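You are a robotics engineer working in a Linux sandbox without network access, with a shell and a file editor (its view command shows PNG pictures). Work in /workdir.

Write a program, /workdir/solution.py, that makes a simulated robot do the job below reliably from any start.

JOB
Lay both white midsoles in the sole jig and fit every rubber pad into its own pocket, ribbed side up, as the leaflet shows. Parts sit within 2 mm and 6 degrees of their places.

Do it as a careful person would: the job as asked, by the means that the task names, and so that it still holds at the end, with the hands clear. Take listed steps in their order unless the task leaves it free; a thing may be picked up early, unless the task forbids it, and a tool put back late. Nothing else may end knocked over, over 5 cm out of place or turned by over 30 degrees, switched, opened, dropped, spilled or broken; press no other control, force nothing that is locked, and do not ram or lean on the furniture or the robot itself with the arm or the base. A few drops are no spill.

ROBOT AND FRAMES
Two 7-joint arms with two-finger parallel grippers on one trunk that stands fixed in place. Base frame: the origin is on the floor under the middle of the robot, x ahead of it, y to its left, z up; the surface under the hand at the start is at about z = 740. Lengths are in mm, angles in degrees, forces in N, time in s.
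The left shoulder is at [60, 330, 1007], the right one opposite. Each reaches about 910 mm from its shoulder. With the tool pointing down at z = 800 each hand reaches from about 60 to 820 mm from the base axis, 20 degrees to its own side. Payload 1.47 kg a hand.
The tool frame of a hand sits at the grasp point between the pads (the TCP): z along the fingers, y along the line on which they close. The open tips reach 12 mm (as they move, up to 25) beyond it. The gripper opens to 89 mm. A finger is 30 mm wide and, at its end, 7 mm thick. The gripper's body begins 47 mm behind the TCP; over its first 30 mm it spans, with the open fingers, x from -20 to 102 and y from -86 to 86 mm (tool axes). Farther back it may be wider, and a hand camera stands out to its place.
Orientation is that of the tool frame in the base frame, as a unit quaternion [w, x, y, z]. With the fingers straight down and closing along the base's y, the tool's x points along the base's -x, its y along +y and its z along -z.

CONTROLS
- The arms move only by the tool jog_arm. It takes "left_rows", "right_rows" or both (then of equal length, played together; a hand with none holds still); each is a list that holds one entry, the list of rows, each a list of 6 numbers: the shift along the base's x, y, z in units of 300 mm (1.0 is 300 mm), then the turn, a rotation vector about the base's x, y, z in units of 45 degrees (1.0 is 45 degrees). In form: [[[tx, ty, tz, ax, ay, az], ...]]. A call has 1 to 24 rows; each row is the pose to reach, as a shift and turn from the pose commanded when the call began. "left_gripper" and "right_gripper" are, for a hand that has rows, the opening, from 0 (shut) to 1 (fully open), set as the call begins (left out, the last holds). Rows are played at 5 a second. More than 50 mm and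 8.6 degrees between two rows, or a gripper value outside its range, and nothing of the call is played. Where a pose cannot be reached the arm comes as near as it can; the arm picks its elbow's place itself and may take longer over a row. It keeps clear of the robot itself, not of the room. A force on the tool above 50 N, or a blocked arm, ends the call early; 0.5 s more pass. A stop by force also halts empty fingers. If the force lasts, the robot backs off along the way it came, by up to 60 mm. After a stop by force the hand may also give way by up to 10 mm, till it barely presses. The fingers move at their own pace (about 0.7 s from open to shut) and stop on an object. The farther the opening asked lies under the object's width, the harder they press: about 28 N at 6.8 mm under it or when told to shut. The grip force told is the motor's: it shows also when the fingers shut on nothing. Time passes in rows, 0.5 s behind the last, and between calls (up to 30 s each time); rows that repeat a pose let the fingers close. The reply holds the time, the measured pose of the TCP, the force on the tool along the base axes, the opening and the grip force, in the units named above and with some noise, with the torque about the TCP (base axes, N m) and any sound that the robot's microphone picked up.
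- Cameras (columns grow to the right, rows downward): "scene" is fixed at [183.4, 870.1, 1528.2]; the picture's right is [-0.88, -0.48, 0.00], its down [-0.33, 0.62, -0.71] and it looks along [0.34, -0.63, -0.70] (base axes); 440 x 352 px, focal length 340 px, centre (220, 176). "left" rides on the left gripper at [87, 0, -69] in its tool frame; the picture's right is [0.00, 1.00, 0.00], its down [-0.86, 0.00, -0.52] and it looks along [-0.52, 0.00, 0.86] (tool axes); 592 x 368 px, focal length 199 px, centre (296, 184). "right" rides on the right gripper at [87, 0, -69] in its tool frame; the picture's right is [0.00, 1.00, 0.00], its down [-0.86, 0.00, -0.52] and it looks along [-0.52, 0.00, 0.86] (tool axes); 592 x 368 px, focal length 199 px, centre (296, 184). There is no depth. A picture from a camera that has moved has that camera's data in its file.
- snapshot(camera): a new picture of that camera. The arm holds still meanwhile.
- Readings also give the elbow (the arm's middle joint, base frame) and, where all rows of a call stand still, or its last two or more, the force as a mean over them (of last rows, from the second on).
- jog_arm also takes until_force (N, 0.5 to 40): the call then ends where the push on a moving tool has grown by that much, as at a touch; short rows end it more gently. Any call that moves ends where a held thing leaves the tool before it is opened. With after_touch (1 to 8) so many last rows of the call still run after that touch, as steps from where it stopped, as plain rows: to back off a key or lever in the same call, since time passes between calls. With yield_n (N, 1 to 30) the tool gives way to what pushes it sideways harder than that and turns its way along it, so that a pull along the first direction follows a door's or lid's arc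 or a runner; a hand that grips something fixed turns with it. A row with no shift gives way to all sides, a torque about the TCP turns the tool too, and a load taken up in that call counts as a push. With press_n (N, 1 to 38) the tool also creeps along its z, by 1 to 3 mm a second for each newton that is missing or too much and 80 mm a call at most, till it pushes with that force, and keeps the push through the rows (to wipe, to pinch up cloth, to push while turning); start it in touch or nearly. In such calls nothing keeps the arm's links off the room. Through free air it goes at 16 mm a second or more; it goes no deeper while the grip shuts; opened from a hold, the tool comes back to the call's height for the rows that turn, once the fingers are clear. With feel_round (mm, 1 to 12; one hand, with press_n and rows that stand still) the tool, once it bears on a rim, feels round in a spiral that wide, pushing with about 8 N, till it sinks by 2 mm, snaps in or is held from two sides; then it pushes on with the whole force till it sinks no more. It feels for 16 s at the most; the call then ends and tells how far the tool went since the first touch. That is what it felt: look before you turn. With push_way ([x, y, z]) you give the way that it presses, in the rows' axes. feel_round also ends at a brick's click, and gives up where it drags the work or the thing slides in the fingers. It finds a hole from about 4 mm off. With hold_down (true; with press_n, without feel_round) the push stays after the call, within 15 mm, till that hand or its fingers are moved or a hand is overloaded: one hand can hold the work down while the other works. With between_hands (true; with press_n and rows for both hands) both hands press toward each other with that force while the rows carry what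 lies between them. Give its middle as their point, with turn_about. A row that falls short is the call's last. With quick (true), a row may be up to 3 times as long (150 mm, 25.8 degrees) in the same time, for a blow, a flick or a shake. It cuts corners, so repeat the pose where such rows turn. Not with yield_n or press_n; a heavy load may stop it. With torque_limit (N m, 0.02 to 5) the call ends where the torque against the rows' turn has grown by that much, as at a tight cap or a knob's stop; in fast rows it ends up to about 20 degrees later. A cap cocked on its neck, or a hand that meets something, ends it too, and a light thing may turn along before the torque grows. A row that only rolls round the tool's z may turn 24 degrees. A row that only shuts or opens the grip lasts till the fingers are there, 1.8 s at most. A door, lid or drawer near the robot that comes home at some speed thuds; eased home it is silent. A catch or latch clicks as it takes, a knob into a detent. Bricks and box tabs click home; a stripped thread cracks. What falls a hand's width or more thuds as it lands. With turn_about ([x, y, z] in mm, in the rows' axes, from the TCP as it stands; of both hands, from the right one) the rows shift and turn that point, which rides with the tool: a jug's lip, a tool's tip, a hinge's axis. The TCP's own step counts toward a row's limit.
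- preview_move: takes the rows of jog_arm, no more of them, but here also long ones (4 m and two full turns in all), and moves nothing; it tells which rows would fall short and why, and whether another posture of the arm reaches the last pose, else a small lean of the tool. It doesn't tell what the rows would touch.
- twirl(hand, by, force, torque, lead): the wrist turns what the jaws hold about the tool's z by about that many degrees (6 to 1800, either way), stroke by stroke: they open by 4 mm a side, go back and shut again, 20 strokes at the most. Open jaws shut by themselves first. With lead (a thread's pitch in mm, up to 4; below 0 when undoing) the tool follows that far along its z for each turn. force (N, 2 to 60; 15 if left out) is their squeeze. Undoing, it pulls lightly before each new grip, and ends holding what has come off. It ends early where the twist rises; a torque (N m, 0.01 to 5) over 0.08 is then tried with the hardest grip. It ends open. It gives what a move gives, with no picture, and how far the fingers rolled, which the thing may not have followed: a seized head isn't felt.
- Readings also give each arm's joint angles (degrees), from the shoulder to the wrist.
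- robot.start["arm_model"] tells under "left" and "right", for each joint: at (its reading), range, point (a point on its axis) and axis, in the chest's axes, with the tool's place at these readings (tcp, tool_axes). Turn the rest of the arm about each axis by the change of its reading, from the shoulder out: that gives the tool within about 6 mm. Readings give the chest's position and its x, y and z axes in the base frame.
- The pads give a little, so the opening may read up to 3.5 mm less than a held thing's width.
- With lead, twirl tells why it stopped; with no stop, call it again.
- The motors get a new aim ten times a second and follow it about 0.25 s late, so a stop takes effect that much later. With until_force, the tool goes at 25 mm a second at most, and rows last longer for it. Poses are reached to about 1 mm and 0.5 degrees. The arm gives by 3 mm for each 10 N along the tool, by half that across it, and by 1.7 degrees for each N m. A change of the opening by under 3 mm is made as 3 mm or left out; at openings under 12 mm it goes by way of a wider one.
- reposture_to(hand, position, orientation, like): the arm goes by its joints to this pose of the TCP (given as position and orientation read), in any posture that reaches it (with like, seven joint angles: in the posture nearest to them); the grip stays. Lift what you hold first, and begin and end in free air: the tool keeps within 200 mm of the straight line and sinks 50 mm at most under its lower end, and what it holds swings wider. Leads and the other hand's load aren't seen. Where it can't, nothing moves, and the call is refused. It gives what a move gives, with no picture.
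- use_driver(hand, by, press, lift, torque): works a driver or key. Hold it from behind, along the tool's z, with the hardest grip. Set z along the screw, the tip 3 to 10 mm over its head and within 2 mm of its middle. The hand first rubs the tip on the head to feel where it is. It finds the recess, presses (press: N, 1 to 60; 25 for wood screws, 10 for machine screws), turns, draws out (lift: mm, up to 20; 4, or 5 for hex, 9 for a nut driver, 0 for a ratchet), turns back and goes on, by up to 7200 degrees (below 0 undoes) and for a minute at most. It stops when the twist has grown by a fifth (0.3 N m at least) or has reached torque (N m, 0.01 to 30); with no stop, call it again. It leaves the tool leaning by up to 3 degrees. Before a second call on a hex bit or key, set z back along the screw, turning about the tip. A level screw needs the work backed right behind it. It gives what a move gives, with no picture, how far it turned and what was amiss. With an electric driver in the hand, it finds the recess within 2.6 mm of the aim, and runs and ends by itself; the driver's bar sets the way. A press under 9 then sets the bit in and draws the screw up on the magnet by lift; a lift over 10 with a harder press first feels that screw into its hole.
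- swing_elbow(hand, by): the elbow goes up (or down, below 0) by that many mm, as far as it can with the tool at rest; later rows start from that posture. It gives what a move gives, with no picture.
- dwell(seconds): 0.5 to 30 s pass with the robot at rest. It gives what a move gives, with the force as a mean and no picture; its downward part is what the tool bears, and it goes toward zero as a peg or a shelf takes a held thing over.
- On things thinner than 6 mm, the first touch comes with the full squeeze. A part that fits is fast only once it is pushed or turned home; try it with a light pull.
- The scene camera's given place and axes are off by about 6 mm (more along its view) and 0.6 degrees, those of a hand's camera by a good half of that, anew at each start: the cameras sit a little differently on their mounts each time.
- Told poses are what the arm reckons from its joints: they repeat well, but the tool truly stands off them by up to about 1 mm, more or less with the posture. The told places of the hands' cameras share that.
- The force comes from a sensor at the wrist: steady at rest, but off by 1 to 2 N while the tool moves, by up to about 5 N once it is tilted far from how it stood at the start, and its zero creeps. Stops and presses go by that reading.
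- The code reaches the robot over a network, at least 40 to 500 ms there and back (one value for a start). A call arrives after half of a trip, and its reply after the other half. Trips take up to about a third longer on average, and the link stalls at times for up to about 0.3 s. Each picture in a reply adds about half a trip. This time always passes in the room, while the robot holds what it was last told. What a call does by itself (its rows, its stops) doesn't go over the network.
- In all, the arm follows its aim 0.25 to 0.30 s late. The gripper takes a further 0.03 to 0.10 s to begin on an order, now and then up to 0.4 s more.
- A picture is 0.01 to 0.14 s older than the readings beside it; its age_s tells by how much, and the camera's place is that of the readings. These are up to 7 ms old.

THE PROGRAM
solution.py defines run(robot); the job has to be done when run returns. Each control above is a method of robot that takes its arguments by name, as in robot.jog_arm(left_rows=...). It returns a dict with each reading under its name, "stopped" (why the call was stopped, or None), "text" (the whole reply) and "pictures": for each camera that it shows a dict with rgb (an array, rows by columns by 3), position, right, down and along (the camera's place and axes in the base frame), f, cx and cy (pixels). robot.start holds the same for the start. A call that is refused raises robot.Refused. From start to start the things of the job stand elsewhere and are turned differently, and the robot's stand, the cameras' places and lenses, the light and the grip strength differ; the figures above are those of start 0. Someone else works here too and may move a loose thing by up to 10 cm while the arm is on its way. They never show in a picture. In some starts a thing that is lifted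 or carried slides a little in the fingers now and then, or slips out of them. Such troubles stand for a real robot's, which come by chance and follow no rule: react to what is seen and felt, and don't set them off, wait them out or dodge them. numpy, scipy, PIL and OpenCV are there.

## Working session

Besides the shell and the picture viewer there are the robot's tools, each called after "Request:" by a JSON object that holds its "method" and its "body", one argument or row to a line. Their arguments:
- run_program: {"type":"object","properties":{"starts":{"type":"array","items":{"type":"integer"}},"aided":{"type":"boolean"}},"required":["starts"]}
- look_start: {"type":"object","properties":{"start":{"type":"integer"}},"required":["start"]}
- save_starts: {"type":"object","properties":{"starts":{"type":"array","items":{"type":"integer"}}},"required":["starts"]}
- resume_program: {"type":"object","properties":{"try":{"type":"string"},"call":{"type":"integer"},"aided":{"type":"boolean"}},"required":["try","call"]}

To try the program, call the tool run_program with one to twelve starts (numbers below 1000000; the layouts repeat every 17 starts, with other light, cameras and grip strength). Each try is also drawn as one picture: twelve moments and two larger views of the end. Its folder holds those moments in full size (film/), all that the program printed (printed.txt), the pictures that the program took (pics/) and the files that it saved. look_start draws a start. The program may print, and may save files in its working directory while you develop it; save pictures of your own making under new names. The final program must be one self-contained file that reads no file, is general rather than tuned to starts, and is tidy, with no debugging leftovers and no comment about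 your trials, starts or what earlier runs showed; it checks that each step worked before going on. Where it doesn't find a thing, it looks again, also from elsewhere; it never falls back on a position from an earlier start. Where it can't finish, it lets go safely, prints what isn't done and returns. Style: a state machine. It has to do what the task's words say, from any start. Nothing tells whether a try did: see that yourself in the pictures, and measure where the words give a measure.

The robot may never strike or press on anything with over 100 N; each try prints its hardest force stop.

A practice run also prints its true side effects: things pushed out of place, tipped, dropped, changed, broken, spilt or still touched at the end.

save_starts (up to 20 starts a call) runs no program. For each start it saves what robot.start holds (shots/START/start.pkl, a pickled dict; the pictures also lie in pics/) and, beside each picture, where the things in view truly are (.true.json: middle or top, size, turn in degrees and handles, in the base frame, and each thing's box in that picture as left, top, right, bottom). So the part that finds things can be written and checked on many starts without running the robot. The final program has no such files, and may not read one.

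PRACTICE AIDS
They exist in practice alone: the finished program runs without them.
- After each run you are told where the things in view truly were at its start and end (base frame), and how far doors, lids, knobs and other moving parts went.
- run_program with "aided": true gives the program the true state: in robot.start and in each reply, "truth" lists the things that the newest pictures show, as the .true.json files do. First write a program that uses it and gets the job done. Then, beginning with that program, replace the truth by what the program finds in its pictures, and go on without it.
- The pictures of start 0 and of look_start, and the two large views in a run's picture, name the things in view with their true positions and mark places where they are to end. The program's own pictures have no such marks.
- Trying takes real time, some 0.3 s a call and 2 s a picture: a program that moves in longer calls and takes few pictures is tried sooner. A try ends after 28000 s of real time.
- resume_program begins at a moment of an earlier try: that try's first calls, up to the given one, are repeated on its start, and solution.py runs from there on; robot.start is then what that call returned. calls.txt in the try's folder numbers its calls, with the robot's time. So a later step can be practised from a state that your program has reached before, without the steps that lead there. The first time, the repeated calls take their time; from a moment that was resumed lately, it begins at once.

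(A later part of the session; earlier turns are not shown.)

```bash
cd /workdir && sed -n 312,352p src/g_job.py; cat src/c_arm.py src/d_room.py
```

```text
        if self.plan is None:
            raise self.look_again(f'no way to take the {thing.kind}')
        return self.gauge_bed if thing.kind == 'sole' and self.plan.side else self.approach

    def locate_sole(self):
        thing, top = self.thing, self.thing.place[:3] + (0, 0, SOLE_HEIGHT)
        fit = find_part(self.look_at(top, 170, 65), thing.shape, Sheet(top, 220, top[2], 2.0), range(0, 360, 5))
        if fit.quality > 0.78:
            thing.place = flat_place(fit.place, self.room.table, fit.place[3])
        return fit.quality > 0.78

    def locate_pad(self):
        """Tells which of the pair it is and which way it points, from more than one side if that is a close call."""
        thing, room = self.thing, self.room
        misfits, fits, yaw, leeway = Counter(), {}, 0.0, 180
        for _ in range(3):
            view = self.look_at(thing.place[:3] + (0, 0, PAD_HEIGHT), 120, 20, about_yaw=yaw, leeway=leeway)
            room.hide_fitted(view, PADS)
            readings, ribs = identify_pad(view, thing.kind, thing.place)
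            if ribs < RIBS_SHOW or readings[0][1].quality < 0.6:
                break
            yaw, leeway = self.arm.aim.yaw + 135, 62
            for side, fit in readings:
                key = next((key for key in fits if key[0] == side and abs(wrap(key[1] - fit.place[3])) < 90),
                           (side, fit.place[3]))
                misfits[key] += fit.misfit
                fits[key] = min(fit, fits.get(key, fit), key=lambda one: one.misfit)
            first, second = sorted(misfits.values())[:2]
            if second - first > 0.09:
                break
        sides = room.open_sides(thing.kind) if thing.kind not in ALIKE else SIDES
        key = min((key for key in fits if key[0] in sides), key=misfits.get, default=None)
        if key is None or fits[key].quality < 0.65:
            return False
        thing.side, thing.place = key[0], fits[key].place
        for other in room.loose:
            if other.side is None and not other.astray and apart(other.place, thing.place)[0] < 95:
                (side, fit), *_ = identify_pad(view, other.kind, other.place)[0]
                if fit.quality > 0.8 and fit.count > 120:
                    other.side, other.place = side, fit.place
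        return True

# ---------------------------------------------------------------- the arms

FULL_OPENING = 88.9
SHOULDER, WRIST_BACK, WRIST_OUT, STRETCH = np.array([60.0, 330.0, 1007.0]), 247.0, 76.0, 640.0
POINTING_DOWN = np.diag([-1.0, 1.0, -1.0])


def tip_length(opening):
    """How far the finger tips reach beyond the TCP."""
    return float(np.interp(opening, (0, 12.9, 26.9, 39.9, 52.8, 70.7, 88.9), (24.4, 25.1, 24.9, 24.3, 22.5, 18.4, 12.2)))


def block(xs, ys, zs):
    return np.array(list(product(xs, ys, zs)), float)


def finger_solids(opening):
    """The fingers and their levers as convex solids in the tool frame."""
    tip, face = tip_length(opening), opening / 2
    solids = [block((-15, 15), (face, face + 7), (tip, tip - 12)),
              block((-15, 15), (face, face + 12.5), (tip - 11, tip - 44)),
              np.vstack([block((-16, 16), (face + 4, face + 24), (tip - 34, tip - 50)),
                         block((-16, 16), (5, min(face + 51, 86)), (-47, -62))])]
    return solids + [solid * (1, -1, 1) for solid in solids]


def finger_points(opening):
    """Points all round the ends of both fingers, in the tool frame."""
    tip, face = tip_length(opening), opening / 2
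    finger = np.vstack([block(range(-15, 16, 6), (face, face + 7), tip - np.array([0, 4, 8])),
                        block(range(-15, 16, 6), (face, face + 12.5), tip - np.array([11, 20, 30, 40]))])
    return np.vstack([finger, finger * (1, -1, 1)])


FINGER_FACE = block(np.arange(-15, 15.1), (0,), np.arange(-12, 0.1, 0.5))
PALM = block((-26, 26), (-55, 55), (-47, -90))
HAND_BULK = np.vstack([block((-26, 0, 26), (-55, -20, 20, 55), (-47, -68)),
                       block((-38, 0, 38), (-55, -20, 20, 55), (-90, -120, -150)),
                       block((60, 85, 110), (-13, 13), (-63, -97)), block((-58,), (-20, 20), (-80, -117)),
                       block((-42, 0, 42), (-42, 0, 42), (-180, -215, -250, -290))])


class Pose(namedtuple('Pose', 'xyz yaw lean')):
    """A tool pose. At yaw 0 the camera rides on the robot's side; lean is the way and angle the tips swing out."""

    @property
    def axes(self):
        return rotation((self.lean[1], -self.lean[0], 0)) @ rotation((0, 0, self.yaw)) @ POINTING_DOWN

    def moved(self, x=0.0, y=0.0, z=0.0):
        return self._replace(xyz=self.xyz + (x, y, z))

    def at_z(self, z):
        return self.moved(z=z - self.xyz[2])

    def world(self, points):
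        return np.asarray(points, float) @ self.axes.T + self.xyz

    def toward(self, other, share):
        return Pose(*(a + (b - a) * share for a, b in zip(self, other)))

    def gap_to(self, other):
        return float(np.abs(np.hstack(self) - np.hstack(other)).max())

    def steps_to(self, other, stride, turn):
        angle = abs(other.yaw - self.yaw) + np.linalg.norm(other.lean - self.lean)
        count = int(max(1, np.ceil(np.linalg.norm(other.xyz - self.xyz) / stride), np.ceil(angle / turn)))
        return [self.toward(other, (k + 1) / count) for k in range(count)]

    def overhang(self, opening):
        """How far the lowest corner of the fingers lies under the TCP."""
        return self.xyz[2] - self.world(np.vstack(finger_solids(opening)[::3]))[:, 2].min()


def upright(xyz, yaw):
    return Pose(np.array(xyz, float), float(yaw), np.zeros(2))


def pose_from(xyz, axes, near_yaw):
    lean = np.degrees(np.arctan2(np.linalg.norm(axes[:2, 2]), -axes[2, 2])) * heading(bearing(axes[:, 2]))
    yaw = -bearing(Pose(xyz, 0.0, lean).axes.T @ axes[:, 0])
    return Pose(xyz, near_yaw + wrap(yaw - near_yaw), lean)


class Arm:
    def __init__(self, robot, name):
        self.robot, self.name, self.side = robot, name, 1 if name == 'left' else -1
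        self.shoulder = SHOULDER * (1, self.side, 1)
        self.reply, self.mount = robot.start, np.zeros(6)
        turn = self.side * (self.read('joint angles')[6] + 180)
        self.aim = upright(self.read('position'), self.outward(self.read('position')) + turn)
        self.aim = self.home = self.pose
        camera = robot.start['pictures'][name]
        axes = Rotation.from_matrix([camera['right'], camera['down'], camera['along']]).as_matrix()
        self.eye, self.lens = (camera['position'] - self.aim.xyz) @ self.aim.axes, axes @ self.aim.axes

    def read(self, what):
        return np.array(self.reply[f'{self.name}_{what}'], float)

    @property
    def opening(self):
        return float(self.read('gripper_width'))

    @property
    def pose(self):
        axes = Rotation.from_quat(np.roll(self.read('orientation'), -1)).as_matrix()
        return pose_from(self.read('position'), axes, self.aim.yaw)

    def outward(self, xy):
        return bearing(np.asarray(xy[:2]) - self.shoulder[:2])

    def unwound(self, pose):
        """The same pose, with its yaw counted within the range of the wrist."""
        out = self.outward(pose.xyz)
        return pose._replace(yaw=out + self.side * (self.side * (pose.yaw - out) % 360))

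    def slack(self, pose):
        """How much farther the arm could stretch, and how much farther the wrist could turn."""
        along = pose.axes[:, 2]
        wrist = pose.xyz - WRIST_BACK * along - self.shoulder
        axial = wrist @ along
        radial = np.linalg.norm(wrist - axial * along) - WRIST_OUT
        out = self.outward(pose.xyz)
        turn = self.side * (pose.yaw - out)
        sideways = abs(pose.lean @ heading(out + 90))
        return min(STRETCH - np.hypot(axial, radial), radial - 130), min(turn, 360 - turn) - 12 - sideways

    def reaches(self, pose):
        return min(self.slack(pose)) >= 0

    def play(self, poses, opening=None, force=None):
        """Runs through the poses, or until a force is felt; returns why it stopped early, if it did."""
        options = {'until_force': force} if force else {}
        if opening is not None:
            options[f'{self.name}_gripper'] = float(np.clip(opening / FULL_OPENING, 0, 1))
        for first in range(0, len(poses), 20):
            part, back = poses[first:first + 20], self.aim.axes.T
            rows = [np.r_[(pose.xyz - self.aim.xyz) / 300,
                          Rotation.from_matrix(pose.axes @ back).as_rotvec(degrees=True) / 45].tolist() for pose in part]
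            self.reply = self.robot.jog_arm(**{f'{self.name}_rows': [rows]}, **options)
            self.aim = part[-1]
            stopped = self.reply['stopped']
            if stopped or 'out of reach' in self.reply['text'] or (not force and self.pose.gap_to(self.aim) > 4):
                self.aim = self.pose
                return stopped or 'short of its goal'
        return None

    def move(self, *goals, opening=None, stride=40):
        poses = []
        for begin, goal in zip((self.aim, *goals), goals):
            poses += begin.steps_to(goal, stride, 8)
        return self.play(poses + poses[-1:], opening)

    def set_opening(self, opening):
        self.play([self.aim] * 3, opening)

    def touch(self, goal, force):
        """Goes down toward the goal until the tool meets something, and rests on it; tells whether it did."""
        if self.play(self.aim.steps_to(goal, 1.5, 8), force=force):
            return True
        held_up = self.pose.xyz[2] - self.aim.xyz[2]
        if held_up > 2:
            self.play([self.aim.moved(z=held_up)])
        return held_up > 2

    @property
    def swivel(self):
        """How far the elbow stands to the side of its upright posture."""
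        return abs((self.read('elbow') - self.shoulder)[:2] @ heading(self.outward(self.aim.xyz) + 90))

    @property
    def winding(self):
        """How far the upper arm or the forearm is rolled out of its upright posture."""
        return np.abs(self.read('joint angles')[[2, 4]]).max()

    def raise_elbow(self):
        self.reply = self.robot.swing_elbow(hand=self.name, by=300)
        self.aim = self.pose

    def reposture(self):
        """Takes up the upright posture anew; the tool swings about on the way."""
        out = self.outward(self.aim.xyz)
        like = [-self.side * out, 5, 0, 115, 0, 60, self.side * (self.aim.yaw - out) - 180]
        self.reply = self.robot.reposture_to(hand=self.name, position=self.read('position').tolist(),
                                             orientation=self.read('orientation').tolist(), like=[float(a) for a in like])
        self.aim = self.unwound(self.pose)

    def look(self):
        picture, pose = self.robot.snapshot(camera=self.name)['pictures'][self.name], self.pose
        view = View(picture, (pose.world(self.eye), self.lens @ pose.axes.T), self.mount)
        for solid in (*finger_solids(self.opening), PALM):
            view.hide(pose.world(solid), 1 if self.mount.any() else 7)
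        return view


# ---------------------------------------------------------------- the room and ways through it

CRUISE = 46.0  # above the table: clears the jig with soles and pads in it
WORK_AREA_X, WORK_AREA = 520.0, (295.0, 410.0)  # the middle and half the size of where parts may be laid down
NO_LOAD = np.zeros((0, 3))


class Thing:
    """A loose part. Until a pad has been seen from near, only its kind and rough position are known.

    One that has fallen is astray: it may lie tilted, upside down or on top of something.
    """

    def __init__(self, kind, place, side=None, score=1.0):
        self.kind, self.place, self.side, self.score = kind, place, side, score
        self.astray, self.failed_lines = False, []

    @property
    def shape(self):
        return shape_of(self.kind, self.side or 1)

    @property
    def solid(self):
        if self.side is None:
            ring = self.shape.radius * np.array([heading(-angle) for angle in range(0, 360, 30)])
            return self.place[:3] + np.vstack([at_height(ring, 0), at_height(ring, self.shape.height)])
        return self.shape.solid(self.place)

    def is_like(self, other):
        return self.kind == other.kind and apart(self.place, other.place)[0] < 25

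    def failures(self, grip):
        """How often a grip much like this one has failed."""
        return sum(abs(wrap(2 * (grip.line - line))) < 20 for line in self.failed_lines)

    def read_as_overturned(self):
        """A part has the same outline as its mirror image turned upside down."""
        self.place = self.shape.place_around(self.shape.middle(self.place), attitude(self.place) * (-1, 1, -1))
        self.side = self.side if self.kind in ALIKE else -self.side


class Room:
    """What is known of the table and the things on it."""

    def __init__(self):
        self.table, self.jig, self.middle, self.leaflet = 740.0, None, None, None
        self.loose, self.lookalikes, self.soles, self.fitted, self.blocked_spots = [], [], {}, set(), []

    def open_sides(self, kind):
        return [side for side in SIDES if (kind, side) not in self.fitted]

    def seat(self, kind, side):
        """The place where a part belongs."""
        if kind == 'sole':
            return shifted(self.jig, shape_of(kind, side).seat, JIG_HEIGHT)
        return shifted(self.soles[side], shape_of(kind, side).seat, SOLE_HEIGHT - POCKET_DEPTH)

    def hide_fitted(self, view, kinds, but=None):
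        for kind, side in self.fitted - {but}:
            if kind in kinds:
                view.hide(shape_of(kind, side).solid(self.seat(kind, side), 0 if kind == 'sole' else POCKET_DEPTH), 1)

    def obstacles(self, but):
        """Outlines and heights of all that lies on the table."""
        jig = shape_of('jig')
        found = [(solid[:, :2], solid[:, 2].max()) for solid in (thing.solid for thing in self.loose if thing is not but)]
        found += [(self.jig[:2] + turned(grown(bed, 7), self.jig[3]), self.table + 35) for bed in jig.beds.values()]
        return [*found, (jig.footprint(self.jig), self.table + JIG_HEIGHT)]

    def relief(self, sheet, but):
        """The height of what is known to lie on each cell of a sheet."""
        jig = shape_of('jig')
        tops = [(self.jig, jig.outline, JIG_HEIGHT), *((self.jig, pin, JIG_HEIGHT + PIN_HEIGHT) for pin in jig.pins)]
        for side, place in self.soles.items():
            sole = shape_of('sole', side)
            tops.append((place, sole.outline, SOLE_HEIGHT))
            tops += [(place, pocket, SOLE_HEIGHT - POCKET_DEPTH + PAD_HEIGHT * ((kind, side) in self.fitted))
                     for kind, pocket in sole.pockets.items()]
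        tops = [to_world(place, at_height(outline, z)) for place, outline, z in tops]
        tops += [np.split(thing.solid, 2)[1] for thing in self.loose if thing is not but]
        heights = np.full((sheet.size,) * 2, self.table)
        for top in tops:
            fill(heights, sheet.cells(top[:, :2]), top[:, 2].max())
        return heights

    def finger_gap(self, pose, opening, but):
        """How much room the fingers have beside them."""
        points = pose.world(finger_points(opening))
        return min(gap_outside(outline, points[points[:, 2] < top + 2]).min(initial=99.0)
                   for outline, top in self.obstacles(but))

    def bare_table(self, but):
        """A sheet over the work area, and for each of its cells how far the bare table reaches around it."""
        middle = np.array([WORK_AREA_X, self.middle[1]])
        sheet = Sheet(middle, max(WORK_AREA) + 10, self.table, 2.0)
        outlines = [outline for outline, _ in self.obstacles(but)] + [xy + box(30, 30) for xy in self.blocked_spots]
        if self.leaflet is not None:
            outlines.append(self.leaflet_solid()[:, :2])
        bare = np.zeros((sheet.size,) * 2, np.uint8)
        fill(bare, sheet.cells(middle + box(*WORK_AREA)), 1)
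        for outline in outlines:
            fill(bare, sheet.cells(hull_of(outline)), 0)
        return sheet, cv2.distanceTransform(bare, cv2.DIST_L2, 5) * sheet.cell

    def leaflet_solid(self):
        ridge = LEAFLET_HEIGHT / np.tan(np.radians(LEAFLET_LEAN))
        ends = (-LEAFLET_WIDTH / 2, LEAFLET_WIDTH / 2)
        return to_world(self.leaflet, np.vstack([block(ends, (0, LEAFLET_DEPTH), (0,)),
                                                 block(ends, (ridge,), (LEAFLET_HEIGHT,))]))

    def leaflet_gap(self, points):
        if self.leaflet is None:
            return np.inf
        x, y, z = ((points - self.leaflet[:3]) @ attitude(self.leaflet)).T
        c, s = heading(LEAFLET_LEAN)
        return np.max([z * c - y * s, np.abs(x) - LEAFLET_WIDTH / 2, z - LEAFLET_HEIGHT, y - LEAFLET_DEPTH], 0).min()

    def clear(self, pose, opening, load=NO_LOAD, margin=10.0):
        """Whether the hand and its load keep off the leaflet, and the hand's body above all that lies on the table."""
        bulk = pose.world(HAND_BULK)
        rest = pose.world(np.vstack([*finger_solids(opening), load]))
        over_jig = self.jig is None or np.linalg.norm(bulk[:, :2] - self.jig[:2], axis=1) < 200
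        return ((bulk[:, 2] > self.table + np.where(over_jig, 42, 28 if self.open_sides('sole') else 17)).all()
                and self.leaflet_gap(np.vstack([bulk, rest])) > margin)

    def lifted(self, pose, opening, load=NO_LOAD):
        lowest = min(pose.xyz[2] - pose.overhang(opening), pose.world(load)[:, 2].min(initial=np.inf))
        cruise = max([self.table + CRUISE, *(thing.solid[:, 2].max() + 10 for thing in self.loose if thing.astray)])
        return pose.moved(z=max(0.0, cruise - lowest))

    def route(self, arm, goal, opening, load=NO_LOAD):
        """A way up, across and down to the goal, drawn back toward the robot where the leaflet is in the way."""
        first, last = (self.lifted(pose, opening, load) for pose in (arm.aim, goal))
        ways = []
        for back in (0, 50, 100, 170, 250):
            limit = max(max(first.xyz[0], last.xyz[0]) - back, min(first.xyz[0], last.xyz[0]) - back / 2, 400)
            corners = [first, *(pose.moved(x=min(0, limit - pose.xyz[0])) for pose in (first, last)), last]
            across = [self.lifted(pose, opening, load) for a, b in zip(corners, corners[1:])
                      if a.gap_to(b) > 0.01 for pose in a.steps_to(b, 35, 7.5)]
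            if all(self.clear(pose, opening, load, 6) for pose in across):
                ways.append([first, *across, goal])
                if all(min(arm.slack(pose)) > -8 for pose in across):
                    return ways[-1]
        return ways[0] if ways else None

    def sight(self, arm, target, height, ahead, yaws=None):
        """The pose from which the hand's camera has the target best in view, and what speaks against it."""
        out = heading(arm.outward(target))
        if yaws is None:
            yaws = arm.outward(target) + arm.side * np.arange(30, 331, 30)
        best = None, np.inf
        for lean, back, yaw in product((0, 16, 32, 44), (0, 30, 60, 100, 150), yaws):
            cost = back + 1.2 * lean + 0.06 * abs(yaw - arm.aim.yaw)
            if cost >= best[1]:
                continue
            pose = Pose(np.zeros(3), yaw, lean * out)
            eye = target + np.r_[-ahead * heading(yaw) - back * out, height]
            pose = self.lifted(pose.moved(*(eye - pose.world(arm.eye))), FULL_OPENING / 2)
            right, down, along = arm.lens @ ((target - pose.world(arm.eye)) @ pose.axes)
            in_view = abs(right) < 0.9 * along and -0.72 * along < down < 0.15 * along
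            line = np.linspace(pose.world(arm.eye), target, 12)
            if in_view and arm.reaches(pose) and self.clear(pose, FULL_OPENING, margin=14) and self.leaflet_gap(line) > 4:
                best = pose, cost
        return best
```

```bash
cd /workdir && cat src/f_plan.py
```

```text
# ---------------------------------------------------------------- planning a move

SEAT_DEPTHS = {'sole': 12.0, 'flex': 3.3}  # how far down the fingers reach; a pad's pocket leaves them 4.5
PAD_SEAT_DEPTH, FIRM_DEPTH = 4.5, 8.0
SHIFT_COST = 3.0
PITCHES = (0, -8, 8, -16, 16, -24, 24)
QUARTER_TURNS = {33: -57, -57: 33}  # the pitch of the hand before and after it stands a pad on edge

Plan = namedtuple('Plan', 'hold goal side')  # side is None where the part is only shifted on the table
Push = namedtuple('Push', 'arm begin end')


class Hold(namedtuple('Hold', 'arm shape grip flip pitch depth')):
    """A way to take a part: flip turns the hand round, pitch leans it about the line on which the fingers close."""

    @property
    def opening(self):
        return min(self.grip.width + 12, FULL_OPENING)

    def pose(self, place):
        yaw = place[3] + self.grip.line - 90 + self.flip
        pose = Pose(np.zeros(3), yaw, self.pitch * heading(yaw))
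        face = pose.world(FINGER_FACE + (0, 0, tip_length(self.grip.width)))
        lowest = face[:, 2].min()
        middle = face[face[:, 2] < lowest + self.depth, :2].mean(0)
        xy = place[:2] + turned(self.grip.point, place[3]) - middle
        return self.arm.unwound(pose.moved(*xy, self.shape.solid(place)[:, 2].max() - self.depth - lowest))


class Load:
    """A part as it sits between the fingers."""

    def __init__(self, shape, place, pose):
        self.shape = shape
        self.origin, self.axes = (place[:3] - pose.xyz) @ pose.axes, pose.axes.T @ attitude(place)
        self.points = (shape.solid(place) - pose.xyz) @ pose.axes

    def place(self, pose):
        return place_from(pose.world(self.origin), pose.axes @ self.axes)

    def pose(self, place, tilt):
        axes = rotation((tilt[1], -tilt[0], 0)) @ attitude(place) @ self.axes.T
        return pose_from(place[:3] - axes @ self.origin, axes, 0.0)


def workable(room, arm, pose, opening, load=NO_LOAD, spare=0.0):
    """Whether the hand can take this pose, and come straight down to it."""
    return all(min(arm.slack(at)) >= spare and room.clear(at, opening, load)
               for at in (pose, room.lifted(pose, opening, load)))


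def putting_pose(room, arm, load, place, opening, spare=0.0):
    """The pose that brings the load to a place, and by how much the load has to tilt for the arm to reach."""
    for tilt in (0, 1.5, 3, 4.5, 6, 8, 10):
        pose = arm.unwound(load.pose(place, tilt * heading(arm.outward(place))))
        if workable(room, arm, pose, opening, load.points, spare):
            return pose, tilt
    return None, np.inf


def picking_cost(room, thing, hold):
    pose = hold.pose(thing.place)
    if not workable(room, hold.arm, pose, hold.opening, spare=3):
        return np.inf
    return 2.0 * thing.failures(hold.grip) + 0.8 * max(0.0, 3 - room.finger_gap(pose, hold.opening, thing))


def seatings(room, arms, thing):
    """The holds with which a part can go into a seat, the easiest first: (cost, plan)."""
    shape, found = thing.shape, []
    sides = room.open_sides(thing.kind) if thing.kind in ALIKE else [thing.side]
    for side, arm, flip, pitch in product(sides, arms, (0, 180), PITCHES):
        hold = Hold(arm, shape, shape.grips[0], flip, pitch, SEAT_DEPTHS.get(thing.kind, PAD_SEAT_DEPTH))
        seat = room.seat(thing.kind, side)
        pose, tilt = putting_pose(room, arm, Load(shape, seat, hold.pose(seat)), seat, hold.opening, spare=3)
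        if pose is not None:
            winding = abs(arm.side * (pose.yaw - arm.outward(seat)) - 180)
            cost = (0.3 * abs(pitch) + tilt) * (2 if thing.kind == 'flex' else 1)
            found.append((cost + 0.004 * apart(thing.place, seat)[0] + 0.003 * winding, Plan(hold, seat, side)))
    return sorted(found, key=lambda option: option[0])


def shifting_goal(room, thing, hold, load, place, then=None):
    """A free place near `place`, and tilted like it, where a load can be laid to be taken up with another hold."""
    arm, shape = hold.arm, thing.shape
    sheet, bare = room.bare_table(thing)
    spots = sheet.points()[::10, ::10, :2][bare[::10, ::10] > min(shape.radius, 36) + 24]
    for spot in spots[np.argsort(np.linalg.norm(spots - place[:2], axis=1))]:
        for turn in sorted(range(-175, 176, 25), key=abs):
            goal = np.r_[spot, 0, place[3] + arm.outward(spot) - arm.outward(place) + turn, place[4:]]
            if sheet.values(bare, shape.solid(goal)).min() < 21:
                continue
            pose = load.pose(goal, (0, 0))
            goal[2] = room.table - min(shape.solid(goal)[:, 2].min(), pose.xyz[2] - pose.overhang(hold.grip.width))
            if (workable(room, arm, arm.unwound(pose.moved(z=goal[2])), hold.opening, spare=15)
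                    and (then is None or workable(room, then.arm, then.pose(goal), then.opening, spare=15))):
                return goal
    return None


def plan_shift(room, thing, holds, then=None):
    """A move to a free place with the cheapest of the holds (cost, hold) that allows one."""
    for cost, hold in sorted(holds, key=lambda option: option[0])[:6]:
        load = Load(thing.shape, thing.place, hold.pose(thing.place))
        goal = shifting_goal(room, thing, hold, load, thing.place, then) if cost < np.inf else None
        if goal is not None:
            return Plan(hold, goal, None)
    return None


def plan_move(room, arms, thing):
    """Takes a part straight to its seat if it lies well for that, or else to a place where it does."""
    options = seatings(room, arms, thing)
    if not options:
        return None
    cost, direct = min(((cost + picking_cost(room, thing, plan.hold), plan) for cost, plan in options),
                       key=lambda option: option[0])
    if cost <= options[0][0] + SHIFT_COST:
        return direct
    shape, shifts = thing.shape, []
    depth = SEAT_DEPTHS['sole'] if thing.kind == 'sole' else FIRM_DEPTH
    for pitch in range(0, 56, 5):
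        for arm, grip, flip, sign in product(arms, shape.grips, (0, 180), (-1, 1)[:1 + (pitch > 0)]):
            hold = Hold(arm, shape, grip, flip, sign * pitch, depth)
            extra = 0.1 * pitch + (0 if grip is shape.grips[0] else 1 + 0.02 * grip.width + 0.15 * grip.skew)
            shifts.append((extra + picking_cost(room, thing, hold), hold))
        if min(option[0] for option in shifts) < 0.1 * pitch:
            break
    return plan_shift(room, thing, shifts, options[0][1].hold) or (direct if cost < np.inf else None)


class Rescue:
    """Plans how a part that is astray gets back onto the table, and right side up.

    A pad that lies upside down is stood on edge, and one that stands on edge is tipped over.
    """

    def __init__(self, room, arms, thing):
        self.room, self.arms, self.thing, self.place = room, arms, thing, thing.place
        shape, rim = thing.shape, along_outline(thing.shape.outline, 1.2)[0]
        self.walls = to_world(self.place, np.vstack([at_height(rim, z) for z in np.linspace(0, shape.height - RIB_HEIGHT, 5)]))
        self.middle = shape.middle(self.place)
        self.sheet = Sheet(self.middle, 110, room.table, 0.5)
        self.relief = cv2.dilate(room.relief(self.sheet, thing), np.ones((7, 7)))

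    def plan(self):
        push = self.toppling() if self.thing.kind != 'sole' and 60 < tilt_of(self.place) < 120 else None
        if push:
            return push
        rolls = self.quarter_turns() if tilt_of(self.place) > 175 else []
        for _, hold, load, after in rolls:
            if workable(self.room, hold.arm, hold.pose(self.place), hold.opening, spare=3):
                goal = shifting_goal(self.room, self.thing, hold, load, after)
                if goal is not None:
                    return Plan(hold, goal, None)
        holds = []
        for pitch in (*PITCHES, -32, 32, -42, -52):
            if min((cost for cost, _ in holds), default=np.inf) > 1 + 0.15 * abs(pitch):
                holds += [(cost + 0.15 * abs(pitch), hold) for cost, hold in self.holds(range(0, 180, 6), pitch)
                          if workable(self.room, hold.arm, hold.pose(self.place), hold.opening, spare=3)]
        return plan_shift(self.room, self.thing, holds, rolls[0][1] if rolls else None)

    def holds(self, lines, pitch):
        """The holds that close along these lines, each as deep as the things around allow: (cost, hold)."""
        for line, offset in product(lines, (0, -6, 6, -12, 12)):
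            across, along = turned(self.walls[:, :2] - self.middle[:2], -line).T
            across = across[np.abs(along - offset) < 18]
            if np.ptp(across) > FULL_OPENING - 8:
                continue
            point = self.middle[:2] + turned([(across.min() + across.max()) / 2, offset], line)
            grip = Grip(turned(point - self.place[:2], -self.place[3]), line - self.place[3], np.ptp(across), 0.0)
            for flip in (0, 180):
                hold = Hold(self.arms[0], self.thing.shape, grip, flip, pitch, min(np.ptp(self.walls[:, 2]) + 2, 22))
                for _ in range(2):
                    points = hold.pose(self.place).world(np.vstack([finger_points(grip.width), finger_points(hold.opening)]))
                    lack = max(0.0, (self.sheet.values(self.relief, points) + 0.8 - points[:, 2]).max())
                    hold = hold._replace(depth=max(hold.depth - lack, 0.5))
                cost = self.flaw(hold) + 2.0 * self.thing.failures(grip)
                if cost < 25:
                    for arm in self.arms:
                        yield cost + 0.002 * np.linalg.norm(point - arm.shoulder[:2]), hold._replace(arm=arm)

    def flaw(self, hold):
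        """How poor a hold is: shallow, on slanting walls, on spots that do not face each other, or off centre."""
        pose, width = hold.pose(self.place), hold.grip.width
        x, y, z = ((self.walls - pose.xyz) @ pose.axes - (0, 0, tip_length(width))).T
        between, near = (np.abs(x) < 13) & (z < -1.5), (np.abs(x) < 21) & (z < 4)
        if between.sum() < 10:
            return np.inf
        spots = [np.column_stack([x, z])[between & (way > way[between].max() - 0.8)] for way in (y, -y)]
        skew = bearing((np.ptp(y[between]), cdist(*spots).min()))
        bite = min(-spot[:, 1].min() for spot in spots)
        off_centre = abs(np.vstack(spots)[:, 0].mean() - x.mean())
        return 0.2 * skew + np.ptp(y[near]) - np.ptp(y[between]) + max(0.0, 7 - bite) + 0.05 * off_centre

    def toppling(self):
        """A push with the shut fingers high up on the ribbed face, if there is room for it."""
        room, ribs = self.room, bearing(attitude(self.place)[:, 2])
        sheet, bare = room.bare_table(self.thing)
        if sheet.values(bare, self.middle[None])[0] < 38:
            return None
        z = room.table + tip_length(0) + max(PAD_HEIGHT + 2.5, 0.7 * np.ptp(self.walls[:, 2]))
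        for arm, turn in product(sorted(self.arms, key=lambda arm: abs(arm.shoulder[1] - self.middle[1])), (90, -90)):
            begin = arm.unwound(upright(np.r_[self.middle[:2] + 25 * heading(ribs), z], ribs + turn))
            end = begin.moved(*-33 * heading(ribs))
            if all(workable(room, arm, pose, 0, spare=3) for pose in (begin, end)):
                return Push(arm, begin, end)
        return None

    def quarter_turns(self):
        """Ways to stand a pad on edge, the best first: (cost, hold, load, place after)."""
        shape, found = self.thing.shape, []
        line = bearing(attitude(self.place)[:, :2] @ heading(shape.grips[0].line + 90))
        for pitch, then in QUARTER_TURNS.items():
            for cost, hold in self.holds([line], pitch):
                pose = hold.pose(self.place)
                load, rolled = Load(shape, self.place, pose), pose._replace(lean=then * heading(pose.yaw))
                after, walls = load.place(rolled), rolled.world((self.walls - pose.xyz) @ pose.axes)
                base = walls[walls[:, 2] < walls[:, 2].min() + 1, :2] @ heading(line)
                fall = max(0.0, walls[:, 2].min() - rolled.xyz[2] + rolled.overhang(hold.grip.width))
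                found.append((cost + 0.4 * fall + 0.3 * max(0.0, 18 - np.ptp(base)), hold, load, after))
        return sorted(found, key=lambda option: option[0])
```

```bash
cd /workdir && for d in runs/026_start*; do echo $d; awk '/approach flex/{f=1} /inspect/{f=0} f' $d/full.txt | grep -A4 "insert" | grep -v "^--" | cut -c1-150 | grep -v "truth\|fit " ; done | head -120
```

```text
runs/026_start17
[373 t=795] insert want [655.08, 213.99, 796.68] tilt 0 w 15.5
     touch [655.4, 213.4, 800.3] f [-0.6, 0.1, -0.5] w 15.5 
[375 t=800] check 
      swing_elbow [0.0, 37.0, 13.6, 92.4, -10.2, 51.8, -58.5] 804.7
     touch [654.6, 213.2, 799.5] f [-0.4, -0.2, 0.2] w 0.0 
[399 t=851] insert want [654.15, 105.06, 797.23] tilt 0 w 16.0
     touch [654.5, 104.6, 800.9] f [0.0, 0.7, 0.0] w 16.0 
[401 t=855] check 
      swing_elbow [2.5, 44.7, 24.8, 82.4, -19.9, 57.4, -72.6] 860.2
     touch [654.4, 104.4, 799.5] f [-0.4, 0.1, 0.5] w 0.0 
runs/026_start18
[394 t=712] insert want [654.54, 65.67, 796.42] tilt 0 w 15.6
     touch [655.0, 65.7, 800.9] f [0.8, -0.3, 0.4] w 15.6 
     touch [655.1, 65.6, 800.5] f [-2.2, 1.6, 9.9] w 15.6 NONE
     touch [654.2, 66.8, 801.7] f [0.1, -0.2, 0.2] w 15.6 
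     touch [654.7, 65.9, 800.4] f [-2.4, 0.6, 9.8] w 15.6 NONE
insert: the flex does not go into its seat
[412 t=738] recover 
[414 t=740] carry 
      swing_elbow [11.6, 45.8, 17.9, 77.4, -15.4, 59.0, -43.1] 742.1
[417 t=744] lay_down 
[433 t=769] insert want [652.54, 66.02, 797.47] tilt 0 w 15.6
     touch [652.9, 66.0, 800.9] f [0.6, -0.2, 0.8] w 15.6 
[435 t=772] check 
     touch [652.9, 64.5, 800.2] f [0.5, -0.2, 0.6] w 0.0 
[454 t=800] insert want [654.54, -44.59, 796.8] tilt 0 w 16.1
     touch [654.7, -44.9, 801.0] f [1.0, 0.1, -0.1] w 16.1 
     touch [654.7, -44.8, 800.9] f [0.5, 0.1, 1.0] w 16.1 
[457 t=806] check 
     touch [655.2, -44.9, 800.3] f [0.4, 0.2, 0.5] w 0.0 
runs/026_start19
[331 t=606] insert want [654.35, 164.61, 797.1] tilt 0 w 15.6
     touch [654.6, 164.4, 800.1] f [0.1, 0.1, 0.6] w 15.6 
[333 t=610] check 
      swing_elbow [8.1, 38.5, 9.4, 89.4, -7.3, 52.8, -56.1] 613.5
     touch [654.8, 163.8, 799.2] f [0.4, 0.0, 0.8] w 0.0 
[358 t=655] insert want [654.9, 55.57, 797.15] tilt 0 w 16.0
     touch [654.9, 55.6, 800.1] f [0.5, 0.0, -0.3] w 16.0 
[360 t=659] check 
     touch [654.9, 55.8, 799.0] f [0.4, 0.0, 0.7] w 0.0 
runs/026_start20
[390 t=727] insert want [654.24, 105.2, 796.61] tilt 0 w 16.0
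     touch [654.8, 105.5, 800.6] f [-0.1, -0.5, 0.3] w 16.0 
[392 t=731] check 
     touch [654.5, 105.5, 799.8] f [-0.2, -1.0, 0.7] w 0.0 
[429 t=802] insert want [654.75, 215.62, 796.57] tilt 0 w 15.5
     touch [655.1, 215.7, 801.7] f [-0.3, -1.2, -0.3] w 15.5 
     touch [655.0, 215.2, 800.5] f [-0.4, -1.1, 0.7] w 15.5 
[432 t=807] check 
     touch [656.1, 215.2, 799.9] f [0.0, -0.7, 0.4] w 0.0 
runs/026_start21
[339 t=701] insert want [654.29, 15.01, 796.19] tilt 0 w 15.7
     touch [654.4, 15.2, 800.1] f [0.5, -0.3, 0.5] w 15.7 
[341 t=705] check 
     touch [654.4, 16.3, 799.3] f [0.5, 0.0, 0.7] w 0.0 
[378 t=782] insert want [654.84, -94.34, 797.02] tilt 0 w 16.0
     touch [654.8, -93.7, 800.1] f [0.7, 0.0, 0.8] w 16.0 
[380 t=786] check 
      swing_elbow [4.2, 45.2, 24.1, 81.5, -20.2, 57.3, -43.4] 790.5
     touch [655.7, -94.1, 799.3] f [0.5, -0.2, 1.0] w 0.0 
runs/026_start22
[363 t=699] insert want [654.89, 14.64, 796.97] tilt 0 w 15.5
     touch [655.1, 14.4, 800.2] f [0.3, 0.0, 1.7] w 15.5 
[365 t=702] check 
     touch [654.8, 14.8, 799.5] f [0.0, 0.2, 2.0] w 0.0 
[402 t=777] insert want [654.52, -96.32, 796.51] tilt 0 w 15.8
     touch [654.6, -95.8, 800.6] f [0.3, 0.4, 1.6] w 15.8 
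[404 t=781] check 
     touch [654.4, -95.5, 799.7] f [0.1, 0.0, 1.7] w 0.0 
runs/026_start23
[381 t=851] insert want [688.42, 73.49, 795.81] tilt 0 w 15.7
     touch [688.5, 73.7, 799.0] f [0.0, -0.1, 0.0] w 15.7 
[383 t=856] check 
     touch [688.3, 73.2, 798.1] f [-0.8, 0.3, 0.4] w 0.0 
[417 t=934] insert want [579.57, 62.35, 796.08] tilt 0 w 16.0
     touch [580.0, 62.4, 799.2] f [-0.5, -0.1, 0.0] w 16.0 
[419 t=938] check 
     touch [579.3, 62.5, 798.4] f [-0.8, 0.2, 0.4] w 0.0 
runs/026_start28
[368 t=810] insert want [652.43, 16.28, 797.04] tilt 0 w 15.6
     touch [652.8, 16.6, 800.4] f [-0.5, 0.1, 0.2] w 15.6 
[370 t=815] check 
     touch [652.7, 15.8, 799.3] f [-0.7, -0.1, 1.3] w 0.0 
[408 t=902] insert want [654.81, -92.96, 797.43] tilt 0 w 16.0
     touch [655.2, -92.7, 801.0] f [-1.0, -0.5, 1.2] w 16.0 
[410 t=906] check 
     touch [654.6, -93.0, 799.4] f [-0.5, 0.0, 1.2] w 0.0 
```

```bash
cd /workdir && cat src/a_model.py | cut -c1-220; ls runs/026_start18; cat runs/026_start18/printed.txt
```

```text
"""Lays both midsoles in the sole jig and fits the twelve rubber pads, in the leaflet's order.

Lengths are in mm, angles in degrees. The place of a thing is [x, y, z of its foot, yaw, tilt about x, tilt about y].
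"""
from collections import Counter, namedtuple
from copy import copy
from functools import lru_cache
from itertools import product

import cv2
import numpy as np
from scipy.ndimage import gaussian_filter1d, map_coordinates
from scipy.optimize import least_squares
from scipy.spatial.distance import cdist
from scipy.spatial.transform import Rotation

# ---------------------------------------------------------------- the parts

# Seen from above with the toe toward +y; side -1 is the mirror image. Polygons run clockwise.
SOLE = [(4.7, 104.8), (14.7, 102.9), (23.3, 97.4), (30.4, 90.1), (35.3, 81.2), (38.1, 71.4), (39.3, 61.2),
        (39.8, 51.0), (38.8, 40.9), (36.4, 31.0), (32.3, 21.7), (26.7, 13.1), (22.5, 3.8), (20.3, -6.2),
        (18.9, -16.3), (19.3, -26.5), (21.7, -36.4), (23.9, -46.3), (24.9, -56.5), (25.7, -66.7), (25.2, -76.9),
        (22.0, -86.6), (16.6, -95.2), (8.8, -101.8), (-0.9, -104.9), (-10.8, -102.6), (-18.9, -96.4),
        (-24.7, -88.0), (-28.1, -78.4), (-29.3, -68.3), (-29.4, -58.1), (-29.6, -47.9), (-29.7, -37.6),
        (-29.9, -27.4), (-30.3, -17.2), (-31.9, -7.2), (-33.9, 2.8), (-36.4, 12.7), (-38.9, 22.6), (-39.8, 32.8),
        (-39.8, 43.0), (-39.4, 53.2), (-36.8, 63.0), (-32.6, 72.4), (-27.5, 81.2), (-21.1, 89.2), (-13.3, 95.7),
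        (-4.9, 101.6)]
POCKETS = {
    'arch': [(-16.12, -41.43), (-22.16, 3.51), (10.72, 3.5), (4.66, -41.37)],
    'heel': [(-9.89, -98.91), (-20.07, -89.35), (-23.66, -71.84), (-22.62, -52.44), (19.23, -52.45),
             (20.18, -71.82), (16.63, -89.36), (6.47, -99.02)],
    'outer': [(-31.05, 11.21), (-34.96, 26.84), (-35.16, 39.15), (-3.29, 46.93), (-3.25, 18.14)],
    'inner': [(0.88, 19.21), (0.8, 48.11), (34.72, 56.49), (34.05, 41.78), (29.35, 26.34)],
    'toe': [(-29.48, 66.64), (-23.24, 79.29), (-15.99, 87.81), (2.92, 100.08), (8.8, 99.92), (16.58, 96.49),
            (26.33, 87.93), (29.67, 81.21)],
    'flex': [(-35.05, 43.19), (-34.84, 53.26), (-32.25, 61.83), (31.49, 77.7), (34.55, 60.54)]}
GROOVE_AT = {'arch': -2.15, 'heel': -58.45, 'outer': 38.4, 'inner': 46.95, 'toe': 93.15, 'flex': 69.85}
GROOVE_PITCH = 6.0
# Colour as a share of the table's.
COLOURS = {'arch': (0.25, 0.39, 0.71), 'heel': (0.21, 0.21, 0.21), 'outer': (0.52, 0.525, 0.545),
           'inner': (0.97, 0.49, 0.21), 'toe': (0.72, 0.25, 0.23), 'flex': (0.23, 0.52, 0.51)}
PLATE_COLOUR, SOLE_COLOUR, POCKET_COLOUR = (0.50, 0.56, 0.63), (1.14, 1.09, 1.03), (0.77, 0.69, 0.54)
# The grip (x, y, line of closing) with which the fingers have room at the part's seat.
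SEAT_GRIPS = {'sole': (-4.0, -17.0, 0), 'arch': (-5.7, -19.0, 90), 'heel': (-1.7, -75.7, 90),
              'outer': (-18.3, 29.0, 103.9), 'inner': (16.8, 37.7, 103.9), 'toe': (4.0, 86.5, 103.9),
              'flex': (-0.3, 60.5, 103.9)}
ORDER = ('sole', 'arch', 'heel', 'outer', 'inner', 'toe', 'flex')
JIG_SIZE, JIG_HEIGHT, JIG_BED, PIN_HEIGHT, PIN_RADIUS = (230.0, 250.0), 12.0, (-54.24, 1.62), 14.0, 4.0
PINS = [(-23.1, 97.75), (-78.0, 93.6), (-10.1, 46.9), (-98.3, 41.3), (-77.8, -96.25), (-33.6, -96.25)]
SOLE_HEIGHT, POCKET_DEPTH, PAD_HEIGHT, RIB_HEIGHT, PAD_PLAY, PAD_CORNER = 18.0, 5.0, 10.0, 1.2, 0.55, 1.8
LEAFLET_WIDTH, LEAFLET_DEPTH, LEAFLET_HEIGHT, LEAFLET_LEAN = 420.0, 193.0, 265.0, 63.0
LEAFLET_PATCHES = [[(-92, 35), (-65, 131), (43, 113), (18, 15)], [(79, 15), (79, 120), (174, 120), (174, 15)],
                   [(-190, 168), (-175, 231), (-102, 220), (-119, 156)]]
RED, BLUE, GREY = np.array([1.0, 0, 0]), np.array([0, 0, 1.0]), np.full(3, 1 / 3)
SIDES, ALIKE = (1, -1), ('arch', 'heel')


def heading(angle):
    return np.array([np.cos(np.radians(angle)), np.sin(np.radians(angle))])


def bearing(vector):
    return np.degrees(np.arctan2(vector[1], vector[0]))


def wrap(angle):
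    return (angle + 180) % 360 - 180


def turned(points, angle):
    c, s = heading(angle)
    return np.asarray(points, float) @ np.array([[c, s], [-s, c]])


def at_height(points, z):
    return np.column_stack([points, np.broadcast_to(z, len(points))])


def rotation(vector):
    return cv2.Rodrigues(np.radians(np.array(vector, float)))[0]


def attitude(place):
    return rotation((0, 0, place[3])) @ rotation((place[4], place[5], 0))


def to_world(place, points):
    return np.asarray(points, float) @ attitude(place).T + place[:3]


def place_from(origin, axes):
    *_, z, w = Rotation.from_matrix(axes).as_quat()
    yaw = wrap(2 * bearing((w, z)))
    return np.r_[origin, yaw, Rotation.from_matrix(rotation((0, 0, -yaw)) @ axes).as_rotvec(degrees=True)[:2]]


def flat_place(xy, z, yaw):
    return np.array([xy[0], xy[1], z, yaw, 0.0, 0.0])


def shifted(place, xy, z):
    """The level place at xy and z in the frame of another."""
    return flat_place(place[:2] + turned(xy, place[3]), place[2] + z, place[3])


def tilt_of(place):
    return float(np.linalg.norm(place[4:]))


def apart(place, other):
    """The level distance and the turn between two places."""
    return np.linalg.norm(place[:2] - other[:2]), abs(wrap(place[3] - other[3]))


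def box(half_x, half_y):
    return np.array([(-half_x, -half_y), (-half_x, half_y), (half_x, half_y), (half_x, -half_y)], float)


def mirrored(polygon, side):
    return (np.array(polygon, float) * (side, 1))[::side]


def side_normals(polygon):
    along = np.roll(polygon, -1, 0) - polygon
    return along[:, ::-1] * (-1, 1) / np.linalg.norm(along, axis=1)[:, None]


def grown(polygon, by):
    after = side_normals(polygon)
    before = np.roll(after, 1, 0)
    return polygon + by * (before + after) / (1 + (before * after).sum(1))[:, None]


def rounded(polygon, radius):
    after = side_normals(polygon)
    points = []
    for centre, first, last in zip(grown(polygon, -radius), np.roll(after, 1, 0), after):
        sweep = wrap(bearing(last) - bearing(first))
        steps = np.linspace(0, sweep, 2 + int(abs(sweep) / 25))
        points += [centre + radius * heading(bearing(first) + step) for step in steps]
    return np.array(points)


def along_outline(polygon, spacing, corner_gap=0.0):
    """Evenly spaced points on a polygon, and their outward normals."""
    ends = np.r_[0, np.cumsum(np.linalg.norm(np.roll(polygon, -1, 0) - polygon, axis=1))]
    way = np.arange(spacing / 2, ends[-1], spacing)
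    edge = np.searchsorted(ends, way) - 1
    keep = np.minimum(way - ends[edge], ends[edge + 1] - way) >= corner_gap
    closed = np.vstack([polygon, polygon[:1]])
    points = np.column_stack([np.interp(way, ends, closed[:, k]) for k in (0, 1)])
    return points[keep], side_normals(polygon)[edge[keep]]


def depth_inside(polygon, points):
    """How far each point lies inside the polygon (negative outside)."""
    contour = np.asarray(polygon, np.float32)
    return np.array([cv2.pointPolygonTest(contour, (float(x), float(y)), True) for x, y in points])


def hull_of(points):
    return cv2.convexHull(np.asarray(points, np.float32), clockwise=True)[:, 0].astype(float)


def gap_outside(polygon, points):
    """How far each point keeps off the convex hull of a polygon, at least (negative inside)."""
    hull = hull_of(polygon)
    normals = side_normals(hull)
    return (points[:, :2] @ normals.T - (hull * normals).sum(1)).max(1)


# An edge to be looked for in a picture. look: 'rise' or 'fall' of brightness along the normals, or a 'light' or
# 'dark' line. Where a wall faces the camera, the edge shows at the height `foot`.
Edge = namedtuple('Edge', 'points normals z foot channel look')
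Grip = namedtuple('Grip', 'point line width skew')


class Shape:
    """One kind of part, in its own frame: what it looks like and how it is held."""

    def __init__(self, kind, side):
        self.kind, self.side = kind, side
        self.seat = np.zeros(2)
        {'jig': self._jig, 'sole': self._sole}.get(kind, self._pad)()
        self.radius = np.linalg.norm(self.outline, axis=1).max()

    def _jig(self):
        self.outline, self.height = box(JIG_SIZE[0] / 2, JIG_SIZE[1] / 2), JIG_HEIGHT
        self.rim = Edge(*along_outline(self.outline, 3, 5), JIG_HEIGHT, 0, RED, 'rise')
        self.pins = [pin + box(PIN_RADIUS, PIN_RADIUS) for side in SIDES for pin in mirrored(PINS, side)]
        self.beds = {side: mirrored(np.add(SOLE, JIG_BED), side) for side in SIDES}
        self.lines = {side: Edge(*along_outline(bed, 2.5), JIG_HEIGHT, JIG_HEIGHT, RED, 'light')
                      for side, bed in self.beds.items()}
        self.edges = [self.rim, *self.lines.values()]
        self.shades = [(self.outline, -0.5), *((grown(bed, by), by / 1.8) for bed in self.beds.values() for by in (0.9, -0.9))]

    def _sole(self):
        self.outline, self.height = mirrored(SOLE, self.side), SOLE_HEIGHT
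        self.seat = np.multiply(JIG_BED, (self.side, 1))
        self.pockets = {kind: mirrored(pocket, self.side) for kind, pocket in POCKETS.items()}
        self.rim = Edge(*along_outline(self.outline, 2.5), SOLE_HEIGHT, SOLE_HEIGHT, BLUE, 'fall')
        self.lips = {kind: Edge(*along_outline(pocket, 2, 1.5), SOLE_HEIGHT, SOLE_HEIGHT, BLUE, 'rise')
                     for kind, pocket in self.pockets.items()}
        self.edges = [self.rim, *self.lips.values()]
        self.shades = [(self.outline, 0.4), *((pocket, -0.2) for pocket in self.pockets.values())]
        self.grips = [self._seat_grip(np.zeros(2))]

    def _pad(self):
        pocket = mirrored(POCKETS[self.kind], self.side)
        self.seat = (pocket.min(0) + pocket.max(0)) / 2
        self.outline, self.height = rounded(grown(pocket - self.seat, -PAD_PLAY), PAD_CORNER), PAD_HEIGHT
        colour = np.array(COLOURS[self.kind])
        dim, self.vivid = np.eye(3)[[colour.argmin(), colour.argmax()]] if np.ptp(colour) > 0.1 else (1.5 * GREY, GREY)
        self.against_table = dim - 0.5 * self.vivid
        rows = (GROOVE_AT[self.kind] - self.seat[1]) % GROOVE_PITCH + GROOVE_PITCH * np.arange(-5, 5)
        points = np.array(list(product(np.arange(-36.0, 36.0), rows)))
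        between_ribs = np.minimum(*[depth_inside(self.outline, points + (0, dy)) for dy in (-2, 2)]) > 1.3
        grooves = points[between_ribs]
        shoulder = PAD_HEIGHT - RIB_HEIGHT
        self.rim = Edge(*along_outline(self.outline, 0.8), shoulder, 0, self.against_table, 'rise')
        middle = PAD_HEIGHT - RIB_HEIGHT / 2
        self.ribs = Edge(grooves, np.tile([0.0, 1.0], (len(grooves), 1)), middle, middle, self.vivid, 'dark')
        self.edges = [self.rim]  # the ribs do not show to a camera that looks along them at a slant
        self.shades = [(point + box(0.5, 0.9), -1.0) for point in grooves]
        self.grips = [self._seat_grip(self.seat), *(grip for grip in map(self._free_grip, range(0, 180, 6)) if grip.skew < 27)]

    def _seat_grip(self, origin):
        x, y, line = SEAT_GRIPS[self.kind]
        point, line = np.array([x * self.side, y]) - origin, line * self.side
        local = turned(along_outline(self.outline, 0.5)[0] - point, -line)
        across = local[np.abs(local[:, 1]) < 15, 0]
        return Grip(point + heading(line) * (across.min() + across.max()) / 2, line, np.ptp(across), 0.0)

    def _free_grip(self, line):
        """The grip along this line; skew is how far the spots that the jaws meet are from facing each other."""
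        across, along = turned(along_outline(self.outline, 0.5)[0], -line).T
        spots = along[across < across.min() + 0.8], along[across > across.max() - 0.8]
        begin, end = max(spot.min() for spot in spots), min(spot.max() for spot in spots)
        point = turned([(across.min() + across.max()) / 2, (begin + end) / 2], line)
        return Grip(point, line, np.ptp(across), max(0.0, bearing((np.ptp(across), begin - end))))

    def footprint(self, place):
        return place[:2] + turned(self.outline, place[3])

    def solid(self, place, foot=0.0):
        return to_world(place, np.vstack([at_height(self.outline, foot), at_height(self.outline, self.height)]))

    def middle(self, place):
        return to_world(place, (0, 0, self.height / 2))

    def place_around(self, middle, axes):
        return place_from(middle - axes[:, 2] * self.height / 2, axes)


@lru_cache(maxsize=None)
def shape_of(kind, side=1):
    return Shape(kind, side)

calls.txt
film
film.png
full.txt
log.pkl
pics
printed.txt
solution.py
[204] grip: the outer is not between the fingers as it should be
[207] locate: no outer where one was expected
[412] insert: the flex does not go into its seat
[473] All parts are in their places.
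```

```bash
cd /workdir && head -5 runs/026_start18/calls.txt | cut -c1-250; grep -n -i "force\|stop" runs/026_start18/calls.txt | cut -c1-160 | sed -n 1,60p
```

```text
1 1.0 s jog_arm
2 2.0 s jog_arm
3 3.4 s swing_elbow
4 6.2 s jog_arm
5 7.5 s reposture_to
```

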